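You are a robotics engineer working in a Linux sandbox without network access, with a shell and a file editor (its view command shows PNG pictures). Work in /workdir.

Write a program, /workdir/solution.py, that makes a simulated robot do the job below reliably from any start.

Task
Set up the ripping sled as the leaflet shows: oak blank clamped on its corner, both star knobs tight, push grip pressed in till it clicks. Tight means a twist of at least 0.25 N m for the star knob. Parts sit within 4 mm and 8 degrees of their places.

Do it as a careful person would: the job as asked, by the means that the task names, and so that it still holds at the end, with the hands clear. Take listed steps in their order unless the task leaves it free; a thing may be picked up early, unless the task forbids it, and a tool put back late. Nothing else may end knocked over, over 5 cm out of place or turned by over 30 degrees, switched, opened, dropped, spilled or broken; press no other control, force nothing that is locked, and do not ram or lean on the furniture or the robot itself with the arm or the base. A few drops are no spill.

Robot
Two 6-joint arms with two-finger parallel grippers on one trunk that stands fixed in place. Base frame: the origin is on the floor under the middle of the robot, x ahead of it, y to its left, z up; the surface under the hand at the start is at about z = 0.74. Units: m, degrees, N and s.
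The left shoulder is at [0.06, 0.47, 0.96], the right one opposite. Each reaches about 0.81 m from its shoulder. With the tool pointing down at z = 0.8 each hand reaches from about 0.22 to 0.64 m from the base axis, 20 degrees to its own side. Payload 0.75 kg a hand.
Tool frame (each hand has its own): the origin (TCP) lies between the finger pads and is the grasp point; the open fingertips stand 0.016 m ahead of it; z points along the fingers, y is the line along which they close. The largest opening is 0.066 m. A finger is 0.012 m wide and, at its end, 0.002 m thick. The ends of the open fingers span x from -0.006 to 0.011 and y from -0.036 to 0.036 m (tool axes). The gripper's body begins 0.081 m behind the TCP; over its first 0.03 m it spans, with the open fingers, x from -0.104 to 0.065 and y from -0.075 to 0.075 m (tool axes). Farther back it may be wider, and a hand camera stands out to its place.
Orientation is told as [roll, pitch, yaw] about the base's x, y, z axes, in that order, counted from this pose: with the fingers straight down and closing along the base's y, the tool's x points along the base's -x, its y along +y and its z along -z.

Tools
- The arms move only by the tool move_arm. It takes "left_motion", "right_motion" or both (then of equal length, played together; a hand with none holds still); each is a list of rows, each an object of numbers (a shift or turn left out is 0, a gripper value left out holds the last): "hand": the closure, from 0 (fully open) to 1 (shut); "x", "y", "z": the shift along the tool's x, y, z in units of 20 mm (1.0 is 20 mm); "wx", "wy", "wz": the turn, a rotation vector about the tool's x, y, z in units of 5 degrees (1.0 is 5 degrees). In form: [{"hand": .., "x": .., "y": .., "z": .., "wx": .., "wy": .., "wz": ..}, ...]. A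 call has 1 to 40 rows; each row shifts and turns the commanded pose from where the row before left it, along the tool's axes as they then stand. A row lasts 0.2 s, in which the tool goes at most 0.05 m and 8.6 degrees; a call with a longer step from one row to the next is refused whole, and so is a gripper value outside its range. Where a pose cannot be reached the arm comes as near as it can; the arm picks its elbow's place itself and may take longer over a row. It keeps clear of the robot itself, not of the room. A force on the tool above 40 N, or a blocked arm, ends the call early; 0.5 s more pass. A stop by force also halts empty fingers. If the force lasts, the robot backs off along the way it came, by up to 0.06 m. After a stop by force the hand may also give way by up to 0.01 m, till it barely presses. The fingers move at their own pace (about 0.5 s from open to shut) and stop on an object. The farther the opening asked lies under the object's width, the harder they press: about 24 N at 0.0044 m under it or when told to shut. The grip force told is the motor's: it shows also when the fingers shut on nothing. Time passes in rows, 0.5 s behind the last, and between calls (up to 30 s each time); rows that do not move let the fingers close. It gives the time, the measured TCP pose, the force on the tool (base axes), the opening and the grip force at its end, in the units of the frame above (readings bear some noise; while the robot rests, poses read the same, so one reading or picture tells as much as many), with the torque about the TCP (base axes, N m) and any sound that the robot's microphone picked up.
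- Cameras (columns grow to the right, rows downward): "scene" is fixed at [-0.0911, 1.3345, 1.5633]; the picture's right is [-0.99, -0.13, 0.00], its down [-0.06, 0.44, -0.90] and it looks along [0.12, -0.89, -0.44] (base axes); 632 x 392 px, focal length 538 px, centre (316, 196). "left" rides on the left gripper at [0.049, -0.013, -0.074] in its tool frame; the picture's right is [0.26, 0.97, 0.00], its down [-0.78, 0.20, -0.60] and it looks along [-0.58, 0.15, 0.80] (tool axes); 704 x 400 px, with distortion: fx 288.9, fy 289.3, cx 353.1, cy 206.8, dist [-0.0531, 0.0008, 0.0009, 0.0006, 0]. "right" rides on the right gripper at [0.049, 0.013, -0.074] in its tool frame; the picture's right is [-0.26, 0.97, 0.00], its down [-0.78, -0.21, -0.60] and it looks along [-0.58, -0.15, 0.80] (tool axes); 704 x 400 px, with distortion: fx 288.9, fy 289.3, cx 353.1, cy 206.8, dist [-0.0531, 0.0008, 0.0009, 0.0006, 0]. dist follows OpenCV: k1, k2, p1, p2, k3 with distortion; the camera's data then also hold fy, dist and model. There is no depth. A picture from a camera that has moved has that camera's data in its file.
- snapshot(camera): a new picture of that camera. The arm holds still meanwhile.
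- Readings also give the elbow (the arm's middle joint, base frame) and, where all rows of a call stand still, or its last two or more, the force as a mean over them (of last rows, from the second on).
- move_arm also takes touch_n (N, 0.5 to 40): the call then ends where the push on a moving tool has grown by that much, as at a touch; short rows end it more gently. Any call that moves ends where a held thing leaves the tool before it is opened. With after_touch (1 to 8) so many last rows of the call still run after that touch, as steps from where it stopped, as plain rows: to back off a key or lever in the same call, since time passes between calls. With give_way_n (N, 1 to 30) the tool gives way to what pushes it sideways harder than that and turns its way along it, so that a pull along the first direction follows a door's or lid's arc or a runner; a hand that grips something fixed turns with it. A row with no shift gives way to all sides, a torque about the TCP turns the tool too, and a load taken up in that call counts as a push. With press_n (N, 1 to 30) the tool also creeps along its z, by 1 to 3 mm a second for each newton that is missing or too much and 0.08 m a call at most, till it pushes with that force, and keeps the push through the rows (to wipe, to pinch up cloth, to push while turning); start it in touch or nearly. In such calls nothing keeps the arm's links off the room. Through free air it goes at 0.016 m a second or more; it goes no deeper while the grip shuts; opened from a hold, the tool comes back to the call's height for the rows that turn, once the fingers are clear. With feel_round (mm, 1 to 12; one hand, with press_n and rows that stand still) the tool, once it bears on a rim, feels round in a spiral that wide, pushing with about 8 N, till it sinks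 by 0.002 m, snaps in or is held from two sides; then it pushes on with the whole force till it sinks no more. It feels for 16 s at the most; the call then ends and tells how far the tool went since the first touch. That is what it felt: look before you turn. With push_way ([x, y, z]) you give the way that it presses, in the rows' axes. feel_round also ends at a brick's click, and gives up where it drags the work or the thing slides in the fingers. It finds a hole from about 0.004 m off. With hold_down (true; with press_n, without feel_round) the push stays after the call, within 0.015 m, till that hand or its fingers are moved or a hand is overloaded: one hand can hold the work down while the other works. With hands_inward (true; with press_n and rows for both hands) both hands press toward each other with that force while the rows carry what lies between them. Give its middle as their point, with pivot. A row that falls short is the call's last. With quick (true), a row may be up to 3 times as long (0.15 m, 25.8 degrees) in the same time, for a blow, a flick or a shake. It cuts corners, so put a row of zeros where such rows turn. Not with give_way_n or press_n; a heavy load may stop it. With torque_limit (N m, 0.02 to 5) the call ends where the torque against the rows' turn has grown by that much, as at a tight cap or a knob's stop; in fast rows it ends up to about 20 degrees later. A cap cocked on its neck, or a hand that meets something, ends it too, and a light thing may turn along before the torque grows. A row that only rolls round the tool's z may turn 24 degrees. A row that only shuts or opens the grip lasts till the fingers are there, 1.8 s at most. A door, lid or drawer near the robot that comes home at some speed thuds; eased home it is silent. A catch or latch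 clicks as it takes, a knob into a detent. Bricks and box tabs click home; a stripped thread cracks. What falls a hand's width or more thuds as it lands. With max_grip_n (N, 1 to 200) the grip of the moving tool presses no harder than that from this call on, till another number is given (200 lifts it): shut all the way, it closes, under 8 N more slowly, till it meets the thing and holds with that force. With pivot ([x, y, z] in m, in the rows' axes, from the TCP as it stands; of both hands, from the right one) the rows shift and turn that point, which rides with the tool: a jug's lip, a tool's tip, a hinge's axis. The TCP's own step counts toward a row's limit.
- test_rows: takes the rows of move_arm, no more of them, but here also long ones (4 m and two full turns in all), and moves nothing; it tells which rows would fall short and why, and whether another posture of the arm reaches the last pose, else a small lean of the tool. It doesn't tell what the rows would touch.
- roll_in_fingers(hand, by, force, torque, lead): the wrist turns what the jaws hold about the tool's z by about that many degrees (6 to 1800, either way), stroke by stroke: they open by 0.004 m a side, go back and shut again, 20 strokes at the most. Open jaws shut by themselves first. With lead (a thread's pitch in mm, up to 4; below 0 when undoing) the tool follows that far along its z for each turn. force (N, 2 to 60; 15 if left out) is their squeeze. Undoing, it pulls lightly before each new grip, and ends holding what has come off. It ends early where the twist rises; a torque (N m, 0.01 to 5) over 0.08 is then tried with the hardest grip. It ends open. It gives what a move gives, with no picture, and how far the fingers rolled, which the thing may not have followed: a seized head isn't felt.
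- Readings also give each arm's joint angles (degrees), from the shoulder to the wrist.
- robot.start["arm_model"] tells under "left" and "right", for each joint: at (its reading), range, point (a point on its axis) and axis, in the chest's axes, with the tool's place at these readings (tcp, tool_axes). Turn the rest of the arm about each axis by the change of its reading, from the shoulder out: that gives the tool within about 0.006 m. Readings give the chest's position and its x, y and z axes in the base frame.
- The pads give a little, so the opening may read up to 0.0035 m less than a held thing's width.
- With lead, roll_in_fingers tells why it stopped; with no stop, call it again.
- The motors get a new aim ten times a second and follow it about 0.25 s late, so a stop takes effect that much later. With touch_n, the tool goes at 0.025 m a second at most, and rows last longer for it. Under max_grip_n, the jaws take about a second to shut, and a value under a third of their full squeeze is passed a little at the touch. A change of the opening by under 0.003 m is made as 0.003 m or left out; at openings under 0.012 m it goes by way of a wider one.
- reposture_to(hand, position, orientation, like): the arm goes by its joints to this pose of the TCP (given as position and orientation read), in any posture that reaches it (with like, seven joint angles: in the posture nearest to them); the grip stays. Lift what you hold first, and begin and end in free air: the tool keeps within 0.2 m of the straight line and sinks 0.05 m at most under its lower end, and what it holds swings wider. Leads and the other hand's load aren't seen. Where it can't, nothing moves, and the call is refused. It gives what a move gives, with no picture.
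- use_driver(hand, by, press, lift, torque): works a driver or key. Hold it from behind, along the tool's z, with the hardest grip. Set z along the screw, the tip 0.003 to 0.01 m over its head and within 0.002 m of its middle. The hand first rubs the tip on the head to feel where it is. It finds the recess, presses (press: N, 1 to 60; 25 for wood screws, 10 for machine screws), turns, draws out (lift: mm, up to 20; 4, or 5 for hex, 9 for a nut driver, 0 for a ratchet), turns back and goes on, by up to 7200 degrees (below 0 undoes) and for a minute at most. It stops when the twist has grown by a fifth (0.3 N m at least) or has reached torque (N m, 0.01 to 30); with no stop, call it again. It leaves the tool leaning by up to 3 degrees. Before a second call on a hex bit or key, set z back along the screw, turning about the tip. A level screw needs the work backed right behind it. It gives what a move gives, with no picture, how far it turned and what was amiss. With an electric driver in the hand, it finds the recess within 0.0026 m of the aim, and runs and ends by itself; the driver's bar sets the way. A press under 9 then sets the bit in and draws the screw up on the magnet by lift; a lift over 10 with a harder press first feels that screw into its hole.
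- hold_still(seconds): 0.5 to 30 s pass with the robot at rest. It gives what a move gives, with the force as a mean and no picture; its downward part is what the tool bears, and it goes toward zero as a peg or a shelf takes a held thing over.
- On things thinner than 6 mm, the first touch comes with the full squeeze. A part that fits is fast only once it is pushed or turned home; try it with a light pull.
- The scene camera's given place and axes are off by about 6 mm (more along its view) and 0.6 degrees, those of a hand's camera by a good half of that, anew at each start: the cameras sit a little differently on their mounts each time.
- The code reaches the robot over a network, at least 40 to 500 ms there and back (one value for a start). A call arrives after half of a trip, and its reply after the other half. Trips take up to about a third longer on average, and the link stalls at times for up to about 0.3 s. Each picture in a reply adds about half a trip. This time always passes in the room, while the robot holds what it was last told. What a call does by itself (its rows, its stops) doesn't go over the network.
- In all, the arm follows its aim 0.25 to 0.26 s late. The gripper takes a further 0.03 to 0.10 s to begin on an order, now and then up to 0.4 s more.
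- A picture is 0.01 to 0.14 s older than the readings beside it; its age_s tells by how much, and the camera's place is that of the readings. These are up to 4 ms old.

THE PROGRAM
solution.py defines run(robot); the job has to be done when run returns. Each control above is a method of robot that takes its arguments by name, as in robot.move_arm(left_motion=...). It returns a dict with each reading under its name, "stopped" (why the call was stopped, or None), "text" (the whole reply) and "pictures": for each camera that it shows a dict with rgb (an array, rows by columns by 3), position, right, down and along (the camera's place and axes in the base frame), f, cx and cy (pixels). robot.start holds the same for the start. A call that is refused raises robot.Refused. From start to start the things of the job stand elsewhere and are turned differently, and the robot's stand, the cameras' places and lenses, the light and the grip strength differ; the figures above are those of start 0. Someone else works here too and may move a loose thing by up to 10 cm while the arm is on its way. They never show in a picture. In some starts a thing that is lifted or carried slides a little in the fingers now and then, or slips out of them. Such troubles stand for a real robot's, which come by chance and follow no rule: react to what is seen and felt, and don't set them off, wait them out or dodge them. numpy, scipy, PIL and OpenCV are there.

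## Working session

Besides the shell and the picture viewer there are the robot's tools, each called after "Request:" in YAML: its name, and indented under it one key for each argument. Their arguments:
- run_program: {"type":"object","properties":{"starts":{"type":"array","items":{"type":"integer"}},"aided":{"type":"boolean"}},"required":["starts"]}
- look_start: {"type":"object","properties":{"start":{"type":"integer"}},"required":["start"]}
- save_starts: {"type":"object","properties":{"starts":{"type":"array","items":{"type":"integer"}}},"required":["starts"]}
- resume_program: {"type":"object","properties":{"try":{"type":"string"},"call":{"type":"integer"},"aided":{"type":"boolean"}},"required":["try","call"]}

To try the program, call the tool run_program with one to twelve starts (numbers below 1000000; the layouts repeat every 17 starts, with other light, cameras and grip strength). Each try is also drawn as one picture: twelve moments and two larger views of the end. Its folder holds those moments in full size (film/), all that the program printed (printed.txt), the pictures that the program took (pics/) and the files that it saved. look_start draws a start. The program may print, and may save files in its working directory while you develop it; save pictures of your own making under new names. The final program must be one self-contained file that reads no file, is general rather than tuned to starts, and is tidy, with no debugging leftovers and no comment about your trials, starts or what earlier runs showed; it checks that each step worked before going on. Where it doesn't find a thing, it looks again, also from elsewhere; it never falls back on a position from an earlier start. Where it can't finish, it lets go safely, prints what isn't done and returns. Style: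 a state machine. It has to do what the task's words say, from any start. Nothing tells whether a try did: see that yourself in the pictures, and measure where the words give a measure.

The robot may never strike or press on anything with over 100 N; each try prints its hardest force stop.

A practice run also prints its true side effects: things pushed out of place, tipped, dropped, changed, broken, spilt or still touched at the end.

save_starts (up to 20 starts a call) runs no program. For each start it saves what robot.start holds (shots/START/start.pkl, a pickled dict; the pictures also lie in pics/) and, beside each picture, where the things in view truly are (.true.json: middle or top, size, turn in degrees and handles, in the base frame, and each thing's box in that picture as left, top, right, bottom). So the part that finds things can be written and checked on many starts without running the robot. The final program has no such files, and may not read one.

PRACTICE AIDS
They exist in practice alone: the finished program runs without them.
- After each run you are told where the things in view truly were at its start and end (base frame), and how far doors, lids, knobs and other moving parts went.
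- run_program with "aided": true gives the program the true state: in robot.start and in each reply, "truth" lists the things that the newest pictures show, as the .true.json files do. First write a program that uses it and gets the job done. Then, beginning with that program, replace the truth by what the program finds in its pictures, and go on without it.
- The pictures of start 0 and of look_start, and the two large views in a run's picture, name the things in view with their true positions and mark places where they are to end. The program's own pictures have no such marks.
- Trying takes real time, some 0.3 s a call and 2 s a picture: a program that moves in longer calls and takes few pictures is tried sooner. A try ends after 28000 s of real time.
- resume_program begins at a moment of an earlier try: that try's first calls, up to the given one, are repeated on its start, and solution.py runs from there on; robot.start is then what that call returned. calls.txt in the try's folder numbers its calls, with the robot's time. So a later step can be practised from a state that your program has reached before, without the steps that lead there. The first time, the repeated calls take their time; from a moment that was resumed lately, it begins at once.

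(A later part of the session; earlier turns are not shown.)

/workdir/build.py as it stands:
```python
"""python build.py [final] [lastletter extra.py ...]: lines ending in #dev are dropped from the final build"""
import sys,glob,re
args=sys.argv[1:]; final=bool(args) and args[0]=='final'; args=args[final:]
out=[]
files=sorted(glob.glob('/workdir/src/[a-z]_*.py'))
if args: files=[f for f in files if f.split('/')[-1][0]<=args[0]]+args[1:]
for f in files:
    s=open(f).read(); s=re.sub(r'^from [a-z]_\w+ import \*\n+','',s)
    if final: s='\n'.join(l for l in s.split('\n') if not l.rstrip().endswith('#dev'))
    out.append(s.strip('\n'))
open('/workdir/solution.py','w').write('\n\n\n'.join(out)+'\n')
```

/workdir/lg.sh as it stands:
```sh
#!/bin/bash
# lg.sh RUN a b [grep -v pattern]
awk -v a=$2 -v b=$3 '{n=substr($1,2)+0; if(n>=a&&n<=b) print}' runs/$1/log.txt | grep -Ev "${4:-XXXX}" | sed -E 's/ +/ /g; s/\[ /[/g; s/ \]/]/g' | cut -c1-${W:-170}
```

```bash
cd /workdir && cat src/f_arm.py
```

```text
from e_parts import *


# ---------------------------------------------------------------- the arms

UPPER_ARM = (0.05955, 0.3)
FOREARM = 0.3
HAND = 0.2
CRANK = math.atan2(*UPPER_ARM)
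DOWN = np.diag([-1.0, 1.0, -1.0])
JOINTS = [0, 1, 3, 4, 5, 6]
# How far an arm may truly be from its readings: its stand's shift and tilt, its joints' zeros, its camera's seat.
ARM_ERRORS = np.r_[mm(6, 6, 3), np.array([0.4, 0.4, 1.5, 1, 1, 4, 2, 4]) * DEG, mm(0.6, 0.6, 0.6), [0.15 * DEG] * 3]
# The joints' stiffness in N m per radian, and the lag at which each one breaks away from its friction.
STIFFNESS = np.array([67, 230, 223, 37, 63, 7.5])
FRICTION = np.array([0.25, 0.9, 0.4, 0.25, 0.2, 0.35]) * DEG
LOG = dict(calls=[], pics=[], count=0, text=[])  #dev
U6 = np.array([MM, MM, MM, DEG, DEG, DEG])  #dev
np.set_printoptions(precision=1, suppress=True, linewidth=200)  #dev
def say(*words):  #dev
    LOG["text"].append(f"[{LOG['count']}] " + " ".join(f"{w:.2f}" if isinstance(w, float) else str(w) for w in words))  #dev
def shown(tag, *items):  #dev
    LOG["pics"][-1]["tag"] = tag; LOG["pics"][-1]["items"] += [(k.name, p) for k, p in items]  #dev
def note_call(arm, tag, options):  #dev
    LOG["calls"].append(dict(n=LOG["count"], tag=tag, side=arm.side, aim=arm.aim, q=arm.q, sag=arm.sag(arm.q), pose=arm.pose(), reply={k: v for k, v in arm.link.reply.items() if k not in ("pictures", "text", "truth")}, options=options))  #dev


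class Trouble(Exception):
    """A step that didn't work out."""


def spin(axis, angles):
    """Turns about the y (1) or z (2) axis, one matrix for each angle."""
    R = np.zeros(np.shape(angles) + (3, 3))
    a, b = (2, 0) if axis == 1 else (0, 1)
    R[..., axis, axis] = 1
    R[..., a, a] = R[..., b, b] = np.cos(angles)
    R[..., b, a] = np.sin(angles)
    R[..., a, b] = -np.sin(angles)
    return R


class Link:
    """The line to the robot. Each reply tells both arms where they are."""

    def __init__(self, robot):
        self.robot, self.reply, self.clicked = robot, robot.start, False
        self.arms = [Arm(self, side) for side in ("left", "right")]

    def call(self, name, **arguments):
        try:
            self.reply = getattr(self.robot, name)(**arguments)
        except self.robot.Refused as refusal:
            raise Trouble(f"{name} was refused: {refusal}") from refusal
        LOG["count"] += 1; LOG["clock"] = self.reply.get("clock", LOG.get("clock", 0))  #dev
        self.clicked |= any(sound in str(self.reply.get("heard")) for sound in ("snap", "click"))
        if self.reply.get("heard"): say("   HEARD", self.reply["heard"])  #dev
        for arm in self.arms:
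            arm.note(self.reply)
        return self.reply


class Arm:
    """One arm: where it reads, where it was told to be, and how far its readings are from the truth."""

    def __init__(self, link, side):
        self.link, self.side, self.readings = link, side, {}
        start, model = link.reply, link.reply["arm_model"][side]
        self.sign = math.copysign(1, model["axis"][0][2])
        self.shoulder = np.array(start["chest position"]) + model["point"][1]
        self.limits = np.radians(np.array(model["range"])[JOINTS])
        self.errors = np.zeros(len(ARM_ERRORS))
        self.note(start)
        picture = start["pictures"][side]
        axes = Rotation.from_matrix(np.array([picture["right"], picture["down"], picture["along"]]).T).as_matrix()
        self.seat = inv(self.chain(self.q)) @ frame(axes, picture["position"])
        self.aim, self.hand = self.q.copy(), 0.0

    def note(self, reply):
        self.readings.update({key.split("_", 1)[1]: value for key, value in reply.items() if key.startswith(self.side + "_")})
        turn = Rotation.from_euler("xyz", self.readings["orientation"], degrees=True).as_matrix() @ DOWN
        self.q = self.solve(frame(turn, self.readings["position"]))[0]
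        self.width = float(self.readings["width"])
        if reply.get("stopped"):
            self.aim = self.q.copy()

    def chain(self, q):
        """The tool's pose at these joint angles, as the robot reckons it."""
        q = np.asarray(q)
        upper = spin(2, self.sign * q[..., 0]) @ spin(1, q[..., 1])
        fore = upper @ spin(1, q[..., 2])
        tool = fore @ spin(2, self.sign * q[..., 3]) @ spin(1, q[..., 4]) @ spin(2, self.sign * q[..., 5])
        T = np.zeros(q.shape[:-1] + (4, 4))
        T[..., :3, :3], T[..., 3, 3] = tool, 1
        T[..., :3, 3] = self.shoulder + upper @ [UPPER_ARM[0], 0, UPPER_ARM[1]] + FOREARM * fore[..., 2] + HAND * tool[..., 2]
        return T

    def solve(self, T):
        """The joint angles for a pose as the robot reckons it, and the reach to spare in metres."""
        wrist = T[..., :3, 3] - HAND * T[..., :3, 2] - self.shoulder
        out, far, upper = np.hypot(wrist[..., 0], wrist[..., 1]), np.linalg.norm(wrist, axis=-1), math.hypot(*UPPER_ARM)
        bend = np.arccos(np.clip((far ** 2 - upper ** 2 - FOREARM ** 2) / (2 * upper * FOREARM), -1, 1))
        lift = np.arctan2(out, wrist[..., 2]) - np.arctan2(FOREARM * np.sin(bend), upper + FOREARM * np.cos(bend)) - CRANK
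        swing = np.arctan2(wrist[..., 1], wrist[..., 0])
        M = np.swapaxes(spin(2, swing) @ spin(1, lift + bend + CRANK), -1, -2) @ T[..., :3, :3]
        q = [self.sign * swing, lift, bend + CRANK, self.sign * np.arctan2(M[..., 1, 2], M[..., 0, 2]),
             np.arccos(np.clip(M[..., 2, 2], -1, 1)), self.sign * np.arctan2(M[..., 2, 1], -M[..., 2, 0])]
        return np.stack(q, -1), upper + FOREARM - far

    def stand(self, errors):
        return shift(*self.shoulder) @ nudge(np.r_[errors[:5], 0]) @ shift(*-self.shoulder)

    def pose(self, q=None, errors=None):
        """The tool's true pose."""
        errors = self.errors if errors is None else errors
        return self.stand(errors) @ self.chain((self.q if q is None else q) + errors[5:11])

    def camera(self, q=None, errors=None):
        errors = self.errors if errors is None else errors
        return self.pose(q, errors) @ self.seat @ nudge(errors[11:])

    def joints(self, T):
        """The readings at which the tool truly has this pose, and the reach to spare."""
        q, spare = self.solve(inv(self.stand(self.errors)) @ T)
        return q - self.errors[5:11], spare

    def room(self, q):
        """How far these joint angles keep from their limits and from the wrist's dead point."""
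        left = np.minimum(q - self.limits[:, 0], self.limits[:, 1] - q + np.radians([0, 1.3, 0, 0, 0, 0]))
        return np.minimum((left * [1, 7, 1, 1, 1, 1]).min(-1), q[..., 4])

    def sag(self, q):
        """How far the soft joints hang beyond their aim under the arm's weight."""
        hand = math.sin(q[1] + q[2] + q[4])
        return np.array([0, 1.1 + 0.5 * hand, 0.4, 0, 0.5 * hand - 0.1, 0]) * DEG

    def sync(self):
        """Sets the commanded pose anew, so that the arm stays where it is and pushes on nothing."""
        aim = self.q - self.sag(self.q)
        T = self.chain(aim)
        angles = Rotation.from_matrix(T[:3, :3] @ DOWN).as_euler("xyz", degrees=True)
        try:
            if not self.link.call("reposture_to", hand=self.side, position=T[:3, 3].tolist(), orientation=angles.tolist(),
                                  like=np.insert(np.degrees(aim), 2, 0).tolist())["stopped"]:
                self.aim = aim
        except Trouble:
            say("   SYNC REFUSED")  #dev
            self.play(self.route([aim], 0.01))
        note_call(self, "sync", {})  #dev

    def play(self, aims, hand=None, **options):
        """Sends one row for each set of joint angles. Only a call with options may be stopped; it tells if it was."""
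        self.hand = self.hand if hand is None else float(np.clip(hand, 0, 1))
        for first in range(0, len(aims), 40):
            chunk = list(aims[first:first + 40])
            poses = self.chain(np.array([self.aim] + chunk))
            steps = [gap(a, b) / [0.02, 0.02, 0.02, 5 * DEG, 5 * DEG, 5 * DEG] for a, b in zip(poses, poses[1:])]
            rows = [dict(zip(("x", "y", "z", "wx", "wy", "wz"), step.tolist()), hand=self.hand) for step in steps]
            stopped = self.link.call("move_arm", **{self.side + "_motion": rows}, **options)["stopped"]
            if not stopped:
                self.aim = np.array(chunk[-1])
            note_call(self, __import__("sys")._getframe(1).f_code.co_name, options)  #dev
            if stopped and not options:
                raise Trouble(stopped)
            if stopped:
                return True
            if not options and np.abs(self.slack()).max() > 7 * DEG or "leant on" in self.link.reply["text"]:
                raise Trouble(f"the {self.side} arm is kept from its way")
        return False

    def route(self, corners, pace):
        """Joint angles through the corners from the present aim, at so many metres a row at most, eased at both ends."""
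        corners = np.array([self.aim] + list(corners))
        fine = np.vstack([corners[:1]] + [np.linspace(a, b, 25)[1:] for a, b in zip(corners, corners[1:])])
        poses = self.chain(fine)
        moved = np.linalg.norm(np.diff(poses[:, :3, 3], axis=0), axis=1)
        turned = np.linalg.norm(np.diff(poses[:, :3, :3], axis=0), axis=(1, 2)) / math.sqrt(2)
        turned = np.maximum(turned, 0.7 * np.abs(np.diff(fine, axis=0)).max(1))
        rows = np.r_[0, np.cumsum(np.maximum(moved / pace, turned / min(7.5 * DEG, pace / 0.08)) + 1e-9)]
        count = math.ceil(rows[-1] + 0.5) + 1
        speeds = np.minimum(np.minimum(np.arange(count) + 0.5, count - np.arange(count) - 0.5) / 1.5, 1)
        while rows[-1] > speeds.sum():
            speeds = np.insert(speeds, len(speeds) // 2, 1)
        at = np.cumsum(speeds) / speeds.sum() * rows[-1]
        return list(np.stack([np.interp(at, rows, joint) for joint in fine.T], 1))

    def slack(self):
        """How far each joint's aim is ahead of it, apart from its sag."""
        return self.aim - self.q + self.sag(self.q)

    def take_up(self, slack, step):
        """The slack at which the joints follow this step at once."""
        way = np.sign(step)
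        return slack + way * np.maximum(0.8 * FRICTION - way * slack, 0) * np.minimum(np.abs(step) / (0.2 * DEG), 1)

    def load(self, force, point, q):
        """The lag that lets each joint bear its share of a push straight down at a point of the tool."""
        return self.jacobian(point, q)[:, 2] * -force / STIFFNESS

    def move(self, *corners, pace=0.035):
        """Goes through these joint readings, allowing for sag and friction."""
        aims = [q - self.sag(q) + self.take_up(0, q - last) for last, q in zip((self.q,) + corners, corners)]
        self.play(self.route(aims, pace))

    def follow(self, poses, pace, force=0, **options):
        """Goes through poses that lie close together, each joint taking up its friction as it sets off."""
        q, aims, most = self.q, [], FRICTION + 0.4 * DEG
        slack = np.clip(self.slack() - self.load(force, PAD, q), -most, most)
        for goal in self.joints(np.array(poses))[0]:
            if np.abs(goal - q).max() > 0.6:
                raise Trouble("the wrist would swing round")
            slack = self.take_up(slack, goal - q)
            aims += [end - self.sag(end) + slack + self.load(force, PAD, end) for end in (q, goal)]
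            q = goal
        return self.play(self.route(aims, pace), **options)

    def glide(self, goal, pace=0.012, **options):
        """Goes to a pose in a straight line."""
        start = self.pose()
        way = gap(start, goal)
        count = int(max(norm(way[:3]) / 0.015, norm(way[3:]) / 0.1)) + 1
        return self.follow([start @ nudge(way * (k + 1) / count) for k in range(count)], pace, **options)

    def step(self, change):
        """Moves the joints by a little; those that aren't to move keep their slack."""
        slack = self.take_up(np.clip(self.slack(), -2.5 * FRICTION, 2.5 * FRICTION), change)
        self.play(self.route([self.q - self.sag(self.q) + slack + change], 0.02))

    def settle(self, goal, point, across, height, tries=7, short=0.0):
        """Edges a point of the tool toward where it is at the goal, to within so much.

        With short, it stays so far above the goal, on the line along which the shoulder alone would lower it.
        """
        down = self.jacobian(point, self.q)[1] if short else UP

        def miss(q):
            pose = self.pose(q)
            left = apply(goal, point) - apply(pose, point)
            return np.r_[left[:2] - down[:2] / down[2] * left[2], left[2] + short, rotvec(goal[:3, :3] @ pose[:3, :3].T)]

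        weights = 1 / np.r_[mm(0.3, 0.3, 0.3 * height / across), np.radians([0.8, 0.8, 0.5])]
        for _ in range(tries):
            left = miss(self.q)
            if norm(left[:2]) < across and abs(left[2]) < height and norm(left[3:]) < 1.5 * DEG:
                break
            rate = np.array([left - miss(self.q + 1e-4 * joint) for joint in np.eye(6)]).T / 1e-4
            freedom = np.radians([0.25, 0.1 if abs(left[2]) < 5 * MM else 1, 0.4, 1.5, 1.5, 2])
            self.step(np.linalg.lstsq(np.vstack([rate * weights[:, None], np.diag(1 / freedom)]),
                                      np.r_[left * weights, np.zeros(6)], rcond=None)[0].clip(-2 * DEG, 2 * DEG))
        say("   settled", miss(self.q) / U6, _)  #dev

    def drop(self, metres):
        """Lowers the hand by the shoulder alone."""
        self.step(np.eye(6)[1] * metres / -self.jacobian(PAD, self.q)[1, 2])

    def is_held(self, point):
        """Whether something keeps a point of the tool from swinging aside."""
        middle, places = self.q - self.sag(self.q), []
        for swing in np.radians([1.4, -1.4, 0]):
            self.play(self.route([middle + np.eye(6)[0] * swing], 0.008))
            places.append(apply(self.pose(), point))
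        say("   tug", (places[0] - places[2]) / MM, (places[1] - places[2]) / MM)  #dev
        return norm(places[0] - places[1]) < 2.5 * MM

    def jacobian(self, point, q):
        """For each joint, how a point of the tool shifts as it moves."""
        moved = self.pose(q + 1e-5 * np.eye(7, 6)) @ np.r_[point, 1]
        return (moved[:6, :3] - moved[6, :3]) / 1e-5

    def bear(self, force, point):
        """Leans straight down with a point of the tool."""
        friction = 0.8 * FRICTION * np.tanh(self.jacobian(point, self.q)[:, 2] / -0.05)
        aim = self.q - self.sag(self.q) + self.load(force, point, self.q) + friction
        self.play(self.route([aim], 0.008) + [aim])

    def feel(self, force, radius):
        """Presses straight down and feels round for a hole, within so many millimetres."""
        self.play([self.aim] * 3, press_n=force, push_way=(-self.pose()[2, :3]).tolist(), feel_round=radius)
        say("   felt:", str(self.link.reply["stopped"])[:110])  #dev
        self.sync()

    def grip(self, width, force=200):
        """Sets the fingers' opening; they press with so many newtons at most."""
        if self.play([self.aim] * 3, hand=1 - width / OPEN, max_grip_n=force):
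            raise Trouble(self.link.reply["stopped"])


class Sight:
    """A picture together with the readings at which it was taken."""

    def __init__(self, arm, picture):
        self.arm, self.q, self.width = arm, arm.q.copy(), arm.width
        self.view = View(picture)

    def mask(self):
        self.view.free, self.view.fields = free_pixels(self.view, self.arm.seat, self.width), {}
        return self

    def unmask(self):
        self.view.free, self.view.fields = np.ones_like(self.view.free), {}
        return self

    @property
    def camera(self):
        return self.arm.camera(self.q)


class Gauge:
    """A Kalman filter over both arms' errors and the sled's pose, fed with sightings of the sled."""

    SCATTER = spread(0.25, 0.25, 0.25, 0.06, 0.06, 0.06)

    def __init__(self, arms, sled):
        self.arms, self.origin = list(arms), sled
        self.first = np.diag(np.r_[ARM_ERRORS, ARM_ERRORS, mm(50, 50, 10), 0.1 * DEG, 0.1 * DEG, 15 * DEG] ** 2)
        self.cov = self.first.copy()
        self.set(np.zeros(len(self.cov)))

    def set(self, state):
        self.state = state
        self.sled = self.origin @ nudge(state[-6:])
        for arm in self.arms:
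            arm.errors = state[self.part(arm)]

    def pose(self):
        return self.sled

    def part(self, arm):
        first = self.arms.index(arm) * len(ARM_ERRORS)
        return slice(first, first + len(ARM_ERRORS))

    def predict(self, arm, q):
        """The sled's pose in the camera's frame, and how it changes with the state."""
        def seen(state):
            return inv(arm.camera(q, state[self.part(arm)])) @ self.origin @ nudge(state[-6:])

        pose, size = seen(self.state), len(self.state)
        rate = np.zeros((6, size))
        for k in [*range(size)[self.part(arm)], *range(size - 6, size)]:
            rate[:, k] = gap(pose, seen(self.state + 1e-5 * np.eye(size)[k])) / 1e-5
        return pose, rate

    def doubt(self, sight):
        rate = self.predict(sight.arm, sight.q)[1]
        return rate @ self.cov @ rate.T + self.SCATTER

    def learn(self, sightings, afresh=False):
        """Takes in (arm, readings, sled's pose in the camera's frame, information on it) for some pictures."""
        before = np.zeros(len(self.state)) if afresh else self.state
        for _ in range(4 if afresh else 1):
            info = np.linalg.inv(self.first if afresh else self.cov)
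            pull = info @ (before - self.state)
            for arm, q, seen, told in sightings:
                pose, rate = self.predict(arm, q)
                weight = told @ np.linalg.inv(np.eye(6) + self.SCATTER @ told)
                info, pull = info + rate.T @ weight @ rate, pull + rate.T @ weight @ gap(pose, seen)
            self.set(self.state + np.linalg.solve(info, pull))
        self.cov = np.linalg.inv(info)

    def anchor(self):
        """From now on all places are told in the frame in which the sled is where it now seems to be."""
        self.cov = self.cov - self.cov[:, -6:] @ np.linalg.solve(self.cov[-6:, -6:] + 1e-10 * np.eye(6), self.cov[-6:])

    def move(self, pose):
        """The sled has been moved to this pose on the table."""
        self.set(np.r_[self.state[:-6], self.state[-6:] + gap(self.sled, pose) * [1, 1, 0, 0, 0, 1]])
        self.loosen(5 * MM, 2 * DEG)

    def loosen(self, metres, angle):
        """Allows for the sled having been moved on the table."""
        self.cov[-6:, -6:] += np.diag([metres ** 2, metres ** 2, 0, 0, 0, angle ** 2])
```

```bash
cd /workdir && cat src/c_view.py; cat t31.sh; cat t31.py
```

```text
from b_shape import *


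# ---------------------------------------------------------------- pictures

class View:
    """One picture of a hand camera, with its lens and the pixels that the fingers leave free."""

    BINS = 8

    def __init__(self, picture):
        self.focal = np.array([picture["f"], picture.get("fy", picture["f"])], float)
        self.centre = np.array([picture["cx"], picture["cy"]], float)
        self.dist = np.array(picture.get("dist", np.zeros(5)), float)
        self.rgb = np.asarray(picture["rgb"], np.uint8)
        self.free = np.ones(self.rgb.shape[:2], np.uint8)
        self.fields, self.colours = {}, None

    @functools.lru_cache(8)
    def image(self):
        return cv2.GaussianBlur(self.rgb.astype(np.float32), (0, 0), 0.6)

    def pixels(self, points):
        z = np.maximum(points[..., 2], 1e-4)
        x, y = points[..., 0] / z, points[..., 1] / z
        r2 = np.minimum(x * x + y * y, 4.0)
        k1, k2, p1, p2, k3 = self.dist
        gain = 1 + r2 * (k1 + r2 * (k2 + r2 * k3))
        bent = [x * gain + 2 * p1 * x * y + p2 * (r2 + 2 * x * x), y * gain + p1 * (r2 + 2 * y * y) + 2 * p2 * x * y]
        return np.stack(bent, -1) * self.focal + self.centre

    def cell(self, pixels):
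        """Rows and columns of the pixels, and whether they lie in the free part of the picture."""
        height, width = self.free.shape
        col, row = np.rint(np.clip(pixels[..., 0], 0, width - 1)), np.rint(np.clip(pixels[..., 1], 0, height - 1))
        col, row = col.astype(int), row.astype(int)
        return row, col, (col > 1) & (col < width - 2) & (row > 1) & (row < height - 2) & (self.free[row, col] > 0)

    def shows(self, pixels):
        return self.cell(pixels)[2]

    def edges(self):
        """How clear an edge each pixel lies on, and the direction of its normal."""
        smooth = cv2.GaussianBlur(self.image(), (0, 0), 0.8)
        level = 0.03 * smooth.mean(2) + 2
        gx, gy = cv2.Sobel(smooth, -1, 1, 0, scale=1 / 8), cv2.Sobel(smooth, -1, 0, 1, scale=1 / 8)
        xx, xy, yy = (gx * gx).mean(2), (gx * gy).mean(2), (gy * gy).mean(2)
        power = (xx + yy) / level ** 2
        return power / (power + 1) * cv2.erode(self.free, np.ones((3, 3), np.uint8)), 0.5 * np.arctan2(2 * xy, xx - yy)

    def field(self, blur):
        """For each direction of the normal, how near every other pixel lies to a clear edge."""
        if blur not in self.fields:
            clear, angle = self.edges()
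            disc = cv2.getStructuringElement(cv2.MORPH_ELLIPSE, (2 * (blur // 2) + 1,) * 2)
            layers = (np.float32(clear * np.cos(angle - k * math.pi / self.BINS) ** 12) for k in range(self.BINS))
            self.fields[blur] = np.uint8([255 * cv2.GaussianBlur(cv2.dilate(layer, disc), (0, 0), blur / 3)[::2, ::2]
                                          for layer in layers])
        return self.fields[blur]

    def colour(self):
        """Log red and log blue against green, less the grey table's, and log brightness less that around."""
        if self.colours is None:
            logs = np.log(cv2.GaussianBlur(self.image(), (0, 0), 1.0) + 8)
            tint, level = logs[..., ::2] - logs[..., 1:2], logs.mean(2)
            grey = tint[(self.free > 0) & (level > 4.2) & (np.abs(tint[..., 0]) < 0.16)
                        & (tint[..., 1] - tint[..., 0] > -0.2)]
            white = np.median(grey, axis=0) if len(grey) > 2000 else 0.02
            around = cv2.medianBlur(np.uint8(np.where(self.free > 0, level, 4.8) * 40), 91) / 40
            self.colours = np.dstack([tint - white, level - around]).astype(np.float16)
        return self.colours.astype(np.float32)


def scan(view, shape, pose, motions, blur, most=160):
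    """Scores the shape at pose @ motion for many small motions at once."""
    points, tangents = shape.outlines(inv(pose)[:3, 3])
    every = max(1, len(points) // most)
    points, tangents = points[::every], tangents[::every]
    poses = pose @ np.asarray(motions)
    turn = poses[:, :3, :3].transpose(0, 2, 1)
    seen = points @ turn + poses[:, None, :3, 3]
    at = view.pixels(seen)
    along = view.pixels(seen + 1e-4 * tangents @ turn) - at
    bins = np.rint(np.arctan2(along[..., 0], -along[..., 1]) * view.BINS / math.pi).astype(int) % view.BINS
    row, col, shown = view.cell(at)
    shown &= seen[..., 2] > 0.02
    return (view.field(blur)[bins, row // 2, col // 2] * shown).sum(1) / (255 * (shown.sum(1) + 0.1 * len(points) + 1e-9))


def peaks(scores, motions, count, apart):
    """The best motions that differ from each other by more than so many metres."""
    marks = np.asarray(motions)[:, :3] @ np.array([[0.03, 0, 0, 1], [0, 0.03, 0, 1]]).T
    scores, best = np.array(scores), []
    while len(best) < count and scores.max() > 0:
        k = int(scores.argmax())
        best.append(motions[k])
        scores[np.abs(marks - marks[k]).max((1, 2)) < apart] = 0
    return best


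def probe(view, shape, pose, reach, others):
    """Looks across the shape's outlines for edges: their offsets, their clearness, and how a motion shifts them."""
    points, tangents = shape.outlines(inv(pose)[:3, 3])
    seen = apply(pose, points)
    at = view.pixels(seen)
    ok = view.shows(at) & (seen[:, 2] > 0.02)
    for other, other_pose in others:
        back = inv(other_pose)
        ok[ok] = ~other.hides(apply(back, seen[ok]), back[:3, 3])
    if not ok.any():
        return np.zeros((0, 6)), np.zeros((0, 1)), np.zeros((0, 1))
    points, tangents, seen, at = points[ok], tangents[ok], seen[ok], at[ok]
    along = unit(view.pixels(seen + 1e-4 * tangents @ pose[:3, :3].T) - at)
    across = np.c_[along[:, 1], -along[:, 0]]
    rate = np.stack([((view.pixels(seen + 1e-5 * pose[:3, k]) - at) * across).sum(1) / 1e-5 for k in range(3)], 1)
    step = 0.5 if reach < 5 else 1.0
    offsets = np.arange(-reach - 1.0, reach + 1.01, step)
    line = at[:, None] + offsets[None, :, None] * across[:, None]
    profile = sum(cv2.remap(view.image(), (line + side * along[:, None]).astype(np.float32), None, cv2.INTER_CUBIC,
                            borderMode=cv2.BORDER_REPLICATE) for side in (-1, 0, 1)) / 3
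    slope = np.linalg.norm(profile[:, 2:] - profile[:, :-2], axis=2) / (2 * step * math.sqrt(3))
    slope *= view.shows(line[:, 1:-1])
    before, here, after = slope[:, :-2], slope[:, 1:-1], slope[:, 2:]
    peak = (here > before) & (here >= after) & (before > 0) & (after > 0)
    found = offsets[2:-2] + peak * step * 0.5 * (before - after) / np.minimum(before - 2 * here + after, -1e-6)
    power = (peak * here / (0.03 * profile[:, 2:-2].mean(2) + 2)) ** 2
    return np.c_[rate, np.cross(points, rate)], found, power / (1 + power)


class Match:
    """A shape laid over the edges of one picture or more: its pose, what they tell of it, and how well it fits."""

    def __init__(self, pose, info, score, count, weakest=0.0):
        self.pose, self.info, self.score, self.count = pose, info, score, count
        self.weakest, self.bonus = weakest, 0.0

    @property
    def merit(self):
        return self.score * self.count / (self.count + 15)

    @property
    def sureness(self):
        """The merit, with as much weight on the direction in which the edges fit worst as on all the others."""
        return (self.score + self.weakest) / 2 * self.count / (self.count + 15) + self.bonus

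    @property
    def evidence(self):
        """How many more of its points lie on edges than would by chance."""
        return self.count * (self.score - 0.35)


def fit(sights, shape, prior, cov, widths=(4, 2, 1.2, 0.8), start=None):
    """Fits the shape's pose to sights, each a view, its camera's pose and the (shape, pose) pairs in the way."""
    pose = prior if start is None else start
    stiffness = np.linalg.inv(cov)
    for width in widths:
        probes = []
        for view, camera, others in sights:
            back = inv(camera)
            probes.append(probe(view, shape, back @ pose, max(3, round(2.5 * width)),
                                [(other, back @ where) for other, where in others]))
        probes = [p for p in probes if len(p[0])]
        if not probes:
            return Match(prior, np.zeros((6, 6)), 0.0, 0)
        rate, found, clear = (np.vstack(part) for part in zip(*probes))
        step, pull = np.zeros(6), stiffness @ gap(pose, prior)
        for _ in range(5):
            weights = clear * np.exp(-0.5 * ((found - (rate @ step)[:, None]) / width) ** 2)
            total = weights.sum(1)
            trust = total / (total + 0.3) / (3 * width ** 2)
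            info = rate.T @ (rate * trust[:, None])
            step = np.linalg.solve(info + stiffness, rate.T @ (trust * (weights * found).sum(1) / (total + 1e-9)) + pull)
        pose = pose @ nudge(step)
    fits, across = weights.max(1), unit(rate[:, :3])
    shares = np.linalg.solve(across.T @ across + 3 * np.eye(3), across.T @ (across * fits[:, None]) + 3 * fits.mean() * np.eye(3))
    return Match(pose, info, float(fits.mean()), len(rate), float(np.linalg.eigvals(shares).real.min()))
#!/bin/bash
./py t31.py 0 "${1:-1}" > v/r0.txt & ./py t31.py 1 "${1:-1}" > v/r1.txt; wait
sort -n v/r0.txt v/r1.txt | tr -s ' ' > v/r.txt; grep -v NEG v/r.txt; grep NEG v/r.txt | awk '$6>0.36'
"""run pick_out on all cases (half k), save poses: t31.py 0|1"""
from off import *
rng=np.random.default_rng(0); res={}
for k,c in enumerate(cases()):
    off_=rng.uniform(-12,12,2)*MM
    if k%2!=int(sys.argv[1]) or (len(sys.argv)>2 and not eval(sys.argv[2])): continue
    job,S=open_case(c); rig=job.rig; kind=ALL[c['name']]
    spot=np.r_[(np.array(c['truth'][0]) if c['truth'] else c['mid'])[:2]+off_,rig.table]; t0=time.process_time()
    m=pick_out(kind,spot,28*MM,S,rig.ground(),rig.things); LOG['text'].clear(); mid=apply(m.pose,kind.middle)
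    tilt=round(math.degrees(math.acos(np.clip(m.pose[2,2],-1,1))))
    print(k,c['run'][9:],c['n'],c['name'].split()[-1],'sure %.2f'%m.sureness,m.count,'tilt',tilt,'tint %.2f'%(tinted(kind,m.pose,S) if m.count else 0),*(('true',c['truth'][1],'off',np.rint((mid-c['truth'][0])/MM).astype(int)) if c['truth'] else ('NEG',np.rint(mid/MM).astype(int))),'cpu %.0f'%(time.process_time()-t0),flush=True)
    res[k]=m.pose
pickle.dump(res,open('v/res%s.pkl'%sys.argv[1],'wb'))
```

```bash
cd /workdir && W=170 ./lg.sh 029_start142 595 700 "lower|settled" | cut -c1-190 | head -120; cat mkres.py; cat x8.py | head; cat off.py
```

```text
[595] sled 0.76 451 [0.1 -0.2 -0.2 0. -0.1 -0.1]
[595] SEATED? washer 0.95 94 [-0.3 -0.3 0. -0. 0. -0.] free 0.95 [-0.3 -0.3 -0. -0.8 0.1 -0.]
[595] TICK t 952
[595] DONE washer
[595] CHOOSE t 952
[595] PLAN washer [328.3 -163.9 752.6] left tilt 31 > 30 pad [0. 0. 3.] cost 4.53 to [502.3 190.1 825.9]
[595] FETCH t 952
[599] askew 0.96 0.96 [-0.4 -0.3 0. -0.2 -0.1 -0.]
[599] locate washer 0.96 0.84 104 [-0.4 -0.3 0. -0. -0. -0.]
[599] CHOOSE t 966
[599] PLAN washer [327.9 -164.2 752.9] left tilt 30 > 30 pad [-0. 0. 3.] cost 4.48 to [502.3 190.1 825.9]
[599] FETCH t 966
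[602] askew 0.75 0.76 [-0.4 -0.1 -0.4 1.2 0.7 0.]
[602] locate washer 0.75 0.64 104 [-0.4 -0. -0.1 0. 0. -0.]
[605] askew 0.73 0.74 [0.3 -0.1 -0.4 0.9 -0.7 -0.]
[605] locate washer 0.73 0.67 208 [0.3 -0.1 -0.2 0. -0. -0.]
[612] grip 22.80 of 24.00 tool moved [0.4 0.6 -0.5 -0. 0.3 -0.2]
[613] TROUBLE stopped in row 6 (left hand): the held thing left the tool; the commanded pose is now the measured one 
[613] RECOVER t 989
[616] WRITE_OFF t 992
[616] CHOOSE t 992
[616] SEEK t 992
[624] suspect 0.75904185 [324.6 -145.5 744.6] lying 0
[624] suspect 0.39073527 [407. -89. 764.9] lying 0
[631] examined 0.8258233 0.89 [325.1 -145.3 743.] lying 0 up [0. 0. 1.]
[631] CHOOSE t 1026
[631] PLAN washer [325.1 -145.3 743.] left tilt 29 > 30 pad [0. 0. 6.2] cost 10.53 to [502.3 190.1 825.9]
[631] FETCH t 1026
[635] askew 0.98 0.95 [0. 0.3 2.4 -1. -0.4 -0.]
[635] locate washer 0.95 0.83 104 [0. 0.3 2.4 -1. -0.4 -0.]
[638] askew 0.83 0.82 [-0. -0.4 2.1 -4.1 1. 0.]
[638] locate washer 0.82 0.75 208 [-0. -0.4 2.1 -4.1 1. 0.]
[648] grip 21.10 of 24.00 tool moved [-2.4 -5.7 -1.2 0.3 0.3 0.1]
[649] CARRY t 1062
[650] HEARD thud
[650] TROUBLE stopped in row 30 (left hand): the held thing left the tool; the commanded pose is now the measured one 
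[650] RECOVER t 1069
[652] WRITE_OFF t 1070
[652] CHOOSE t 1070
[652] SEEK t 1070
[666] examined 0.6591163 0.77 [441.5 124.4 778.3] lying 1 up [0.4 0.9 -0.2]
[666] CHOOSE t 1099
[666] PLAN washer [501.9 50.5 827.8] left tilt 12 ~ 12 pad [0. 0. 6.2] cost 24.26 to [350. -25. 738.9]
[666] FETCH t 1099
[669] askew 0.00 0.94 [0. -0.1 -0.4 -0.5 -0.5 0.]
[669] locate washer 0.94 0.80 94 [0. -0.1 -0.4 -0.5 -0.5 0.]
[672] askew 0.00 0.89 [0.1 0. 0.2 0. -0.1 -0.]
[672] locate washer 0.89 0.82 188 [0.1 0. 0.2 0. -0.1 -0.]
[675] grip 26.40 of 24.00 tool moved [3.3 -0.5 5.5 0.3 0.9 -0.1]
[676] CARRY t 1143
[678] behold washer 0.91 78 [-1.6 -0. -1.2 -1.2 0.5 0.2] [0.91, 0.89, 0.77, 0.89]
[678] SET_DOWN t 1146
[684] set down [3.4 2. 15.2 0.3 -0.9 -0.2]
[684] TROUBLE the spot on the table isn't free 
[684] RECOVER t 1157
[685] PUT_ASIDE t 1158
[686] CARRY t 1160
[688] behold washer 0.89 78 [-0.2 0.1 -0.7 -0.8 -0.3 0.1] [0.89, 0.89, 0.85, 0.8]
[688] SET_DOWN t 1162
[694] set down [2.9 1.4 15.5 0.4 -0.8 0.1]
[694] TROUBLE the spot on the table isn't free 
[694] RECOVER t 1172
[695] PUT_ASIDE t 1173
[696] CARRY t 1175
[698] behold washer 0.89 78 [-0.1 -0. -0.3 -0.4 -0.1 0.1] [0.89, 0.89, 0.83, 0.84]
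[698] SET_DOWN t 1177
"""mkres.py RUN:call[:state] ... [-- extra code] -> x8.py, builds solution.py"""
import sys,pickle,os,re,subprocess
os.makedirs('v/ck',exist_ok=True); names=[]; args=sys.argv[1:]; extra=''
if '--' in args: extra=args[-1]; args=args[:args.index('--')]
for a in args:
    run,call,*state=a.split(':'); call=int(call); name=f'{run}_{call}'; names.append(name)
    log=pickle.load(open(f'runs/{run}/log.pkl','rb')); st,data=log['keeps'][call]
    line=[l for l in log['text'] if re.match(rf'\[{call}\] [A-Z_]+ t \d+',l)][-1]
    pickle.dump(dict(clutter=log['clutter'],bare=log['bare'],call=call,state=state[0] if state else st,data=data,clock=float(line.split()[-1])),open(f'v/ck/{name}.pkl','wb')); print(name,st,line)
open('x8.py','w').write(f'RESUME = {names}  #dev\n{extra}\n')
subprocess.run(['python','build.py','z','x8.py'])
RESUME = ['026_start138_529']  #dev

"""offline helpers: load_job(run, call) -> job, log ; sights_of(job, log, a, b)"""
import sys,pickle,time,io,resource
sys.path.insert(0,'/workdir/src')
from l_job import *
import l_job
from mont import mont
ALL={k.name:k for k in KINDS+[SLED]}
rss=lambda:resource.getrusage(resource.RUSAGE_SELF).ru_maxrss//1024
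tl=lambda T:round(math.degrees(math.acos(min(1,-T[2,2]))))
def load_log(run): return pickle.load(open(f'/workdir/runs/{run}/log.pkl','rb'))
def load_job(log,call):
    class L(pickle.Unpickler):
        def persistent_load(s,name): return ALL.get(name) or log.get(name)
        def find_class(s,module,name): return getattr(l_job,name) if hasattr(l_job,name) and name[0].isupper() else super().find_class(module,name)
    name,data=log['keeps'][call]; job=L(io.BytesIO(data)).load(); job.rig.remap(); return job
def sight_of(job,d):
    arm=job.rig.arms[d['side']=='right']; s=Sight.__new__(Sight); s.arm,s.q,s.width=arm,d['q'],d['w']
    s.view=View(dict(d['meta'],rgb=cv2.imdecode(d['jpg'],1)[...,::-1])); return s.mask()
def flush():
    print('\n'.join(LOG['text'])); LOG['text'].clear()
def cases(): return pickle.load(open('/workdir/v/cases.pkl','rb'))
def open_case(c):
    cl,b=pickle.load(open(f"/workdir/v/grid_{c['run']}.pkl",'rb'))
    job=load_job(dict(keeps=c['keeps'],clutter=cl,bare=b),c['call'])
    return job,[sight_of(job,d) for d in c['pics']]
```

```bash
cd /workdir && W=170 ./lg.sh 029_start146 540 680 "lower|settled|sled|recheck" | cut -c1-190 | head -100; cat x7.py; cat t49.py
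```

```text
[542] askew 0.73 0.74 [-0.3 -0.1 -0.2 -1. -1.2 0.]
[542] locate washer 0.73 0.64 104 [-0.3 -0. 0. -0. -0. 0.]
[545] askew 0.67 0.67 [-0.3 0.3 -0.1 0.1 0.2 0.]
[545] locate washer 0.67 0.60 208 [-0.3 0.3 -0. 0. 0. -0.]
[548] grip 21.50 of 24.00 tool moved [-0.8 0.2 0.6 -0.1 0.1 0.1]
[549] CARRY t 899
[551] behold washer 0.78 75 [-1.3 0.5 -0.7 -0.3 0.4 -0.] [0.78, 0.72, 0.64, 0.73]
[551] INSERT t 907
[553] behold washer 0.87 74 [0. 0. -0.2 -0.3 0.9 -0.1] [0.87, 0.87, 0.83, 0.6]
[563] entered [0.4 0.1 -1.6]
[565] behold washer 0.92 64 [0. 0. -0. -0.1 -0.1 -0.] [0.92, 0.92, 0.89, 0.62]
[565] IN [0.4 0.5 3.8] [0.1 -0.1 0.1]
[568] CHECK t 927
[571] SEATED? washer 0.96 95 [-0.2 -0. 0. -0. 0. 0.] free 0.97 [-0.2 0. 0.6 -0.2 0.3 -0.]
[571] TICK t 929
[571] DONE washer
[571] CHOOSE t 929
[571] PLAN washer [381.1 -250. 750.9] right tilt 14 > 42 pad [-0. 0. 5.2] cost 8.77 to [499.7 95.1 825.9]
[571] FETCH t 929
[574] askew 0.00 0.66 [-0.1 0.8 0.3 -1.1 1.1 -0.4]
[574] locate washer 0.66 0.55 104 [-0.1 0.8 0.3 -1.1 1.1 -0.4]
[577] askew 0.00 0.72 [-0.5 0.2 0.3 0.1 -0. 0.]
[577] locate washer 0.72 0.63 208 [-0.5 0.2 0.3 0.1 -0. 0.]
[580] grip 21.50 of 24.00 tool moved [0.1 5.3 2.4 -1.3 0.4 -0.2]
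[581] CARRY t 951
[582] HEARD thud
[582] TROUBLE stopped in row 6 (right hand): the held thing left the tool; the commanded pose is now the measured one 
[582] RECOVER t 954
[584] WRITE_OFF t 955
[584] CHOOSE t 955
[584] SEEK t 955
[591] suspect 0.753695 [361.9 -83.1 741.5] lying 0
[598] examined 0.49279922 0.59 [361.9 -82.6 740.4] lying 0 up [0.1 -0. 1.]
[598] CHOOSE t 983
[598] PLAN washer [361.9 -82.6 740.4] right tilt 2 ~ 6 pad [0. 0. 6.2] cost 24.37 to [325. 0. 738.9]
[598] FETCH t 983
[601] askew 0.53 0.54 [-0.9 -0.6 -1. -0.2 1. -0.]
[601] locate washer 0.53 0.43 104 [-0.7 -0.7 -0.1 -0. -0. -0.]
[604] askew 0.53 0.59 [-0.4 0.1 -1.4 1.3 3.4 0.]
[604] locate washer 0.59 0.52 208 [-0.4 0.1 -1.4 1.3 3.4 0.]
[614] grip 21.20 of 24.00 tool moved [0.4 6.9 -1. -0.5 -0.4 0.5]
[615] CARRY t 1013
[616] TROUBLE stopped in row 5 (right hand): the held thing left the tool; the commanded pose is now the measured one 
[616] RECOVER t 1015
[618] WRITE_OFF t 1016
[618] CHOOSE t 1016
[618] SEEK t 1016
[626] suspect 0.7886828 [359.3 -43. 741.2] lying 0
[634] examined 0.7389952 0.83 [359.1 -43.1 741.5] lying 0 up [0. -0. 1.]
[634] CHOOSE t 1054
[634] PLAN washer [359.1 -43.1 741.5] left tilt 7 > 6 pad [0. 0. 5.2] cost 6.35 to [499.7 95.1 825.9]
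[634] FETCH t 1054
[638] askew 0.97 0.97 [-0.1 0.5 0.3 -0.4 0.5 -0.]
[638] locate washer 0.97 0.85 104 [-0. 0.4 0. -0. 0. -0.]
[638] CHOOSE t 1067
[638] PLAN washer [359.1 -42.7 740.9] left tilt 0 > 0 pad [0. 0. 5.2] cost 7.45 to [499.7 95.1 825.9]
[638] FETCH t 1067
[641] askew 0.55 0.56 [-0.5 -0.1 -1.6 -1.1 0.6 0.]
[641] locate washer 0.55 0.43 104 [-0.2 -0.1 -0.2 -0. -0. -0.]
[644] askew 0.55 0.59 [-0.1 0.3 -0.9 2. 3. 0.]
[644] locate washer 0.55 0.48 208 [0.2 0.3 -0.1 0. 0. 0.]
[648] grip 22.80 of 24.00 tool moved [-0.7 0.5 1. -0. -0. -0.]
[649] CARRY t 1096
[651] behold washer 0.76 79 [0.6 -0.3 -0. -0.4 -1.9 -0.] [0.76, 0.76, 0.71, 0.76]
[651] INSERT t 1098
[653] behold washer 0.72 79 [-0. -0. -0.5 -0.3 2.4 -0.] [0.72, 0.72, 0.71, 0.7]
[663] entered [0.7 1. -1.6]
[666] behold washer 0.71 67 [-0.4 0.2 0.3 0.8 0.7 0.] [0.71, 0.71, 0.71, 0.71]
[666] IN [-0.3 0.9 -0.2] [-0.2 -1.1 -0.]
[669] CHECK t 1120
[672] SEATED? washer 0.95 92 [0.2 0.8 -0.1 -0. -0.1 0.] free 0.96 [0.1 0.8 -0.6 -0.2 -0.6 0.]
[672] TICK t 1122
[672] DONE washer
[672] CHOOSE t 1122
[672] PLAN star knob [511.2 -175.9 750.7] right tilt 18 > 18 pad [0. 0. 18.] cost 0.86 to [498.5 -44. 827.4]
[672] FETCH t 1122
[676] locate star knob 0.77 0.70 197 [-0.4 -0.9 0.1 -0.1 0. 0.1]
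[679] locate star knob 0.74 0.70 407 [-0.1 0. 0.1 0.1 0. 0.1]
import random  #dev
CHAOS = {}  #dev
plain_play = Arm.play  #dev
def chaos_play(self, aims, hand=None, **options):  #dev
    import sys  #dev
    names = [sys._getframe(k).f_code.co_name for k in range(1, 5)]  #dev
    where = "hover" if "hover" in names and "travel" in names else "enter" if names[:3] == ["follow", "glide", "enter"] else None  #dev
    if where and self.hand > 0.9 and len(aims) > 2:  #dev
        rng = CHAOS.setdefault("rng", random.Random(int(abs(self.shoulder.sum() + self.q.sum()) * 1e6)))  #dev
        thing = next(sys._getframe(k).f_locals["thing"] for k in range(1, 5) if sys._getframe(k).f_code.co_name == where)  #dev
        if CHAOS.get(thing.kind.name, 0) < thing.kind.count and rng.random() < ((0.55 if thing.kind in (WASHER, KNOB, BAR) else 0.25) if where == "hover" else 0.07):  #dev
            CHAOS[thing.kind.name] = CHAOS.get(thing.kind.name, 0) + 1  #dev
            plain_play(self, aims[:rng.randint(1, len(aims))])  #dev
            plain_play(self, [self.aim] * 5, hand=0.0); plain_play(self, [self.aim] * 5, hand=1.0)  #dev
            say("CHAOS", where, thing.kind.name, thing.middle / MM)  #dev
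            raise Trouble("test drop")  #dev
    return plain_play(self, aims, hand, **options)  #dev
Arm.play = chaos_play  #dev
from off import *
G=grasps(WASHER); print(len(G))
for tilt in (0,12,24,36,-24):
    g,w,d=edge_grasps(tilt*DEG)[-1]; print(tilt,(apply(g,FINGER_TIP[FINGER_TIP[:,1]==0]*MM)/MM)[:,[0,2]].round(1).tolist(),round(d,1))
import glob
for f in sorted(glob.glob('runs/02[69]_*/log.pkl'))+glob.glob('runs/022_*/log.pkl'):
    run=f.split('/')[1]; log=load_log(run); txt=run
    calls=[int(l[1:l.index(']')]) for l in log['text'] if 'PLAN washer' in l]
    for call in calls[:2]:
        t0=time.time()
        try: job=load_job(log,call)
        except Exception as e: print(run,call,e); continue
        F=job.foreman; F.shunned=[]; F.stops=collections.Counter(); seats=job.open_seats()
        p=F.deliver(seats)
        if not p: txt+=' NONE'; continue
        c=apply(inv(p.hold.grasp),UP*MM)-PAD
        txt+=f" | {p.hold.arm.side[0]}{tl(p.thing.pose@p.hold.grasp)}{'>' if p.seat else '~'}{tl(p.target@p.hold.shut)} aside {c[0]/MM:.1f} short {c[2]/MM:.1f} {'SH' if p.hold.shallow else ''} ({p.cost:.1f}) {time.time()-t0:.0f}s"
    print(txt,flush=True)
```

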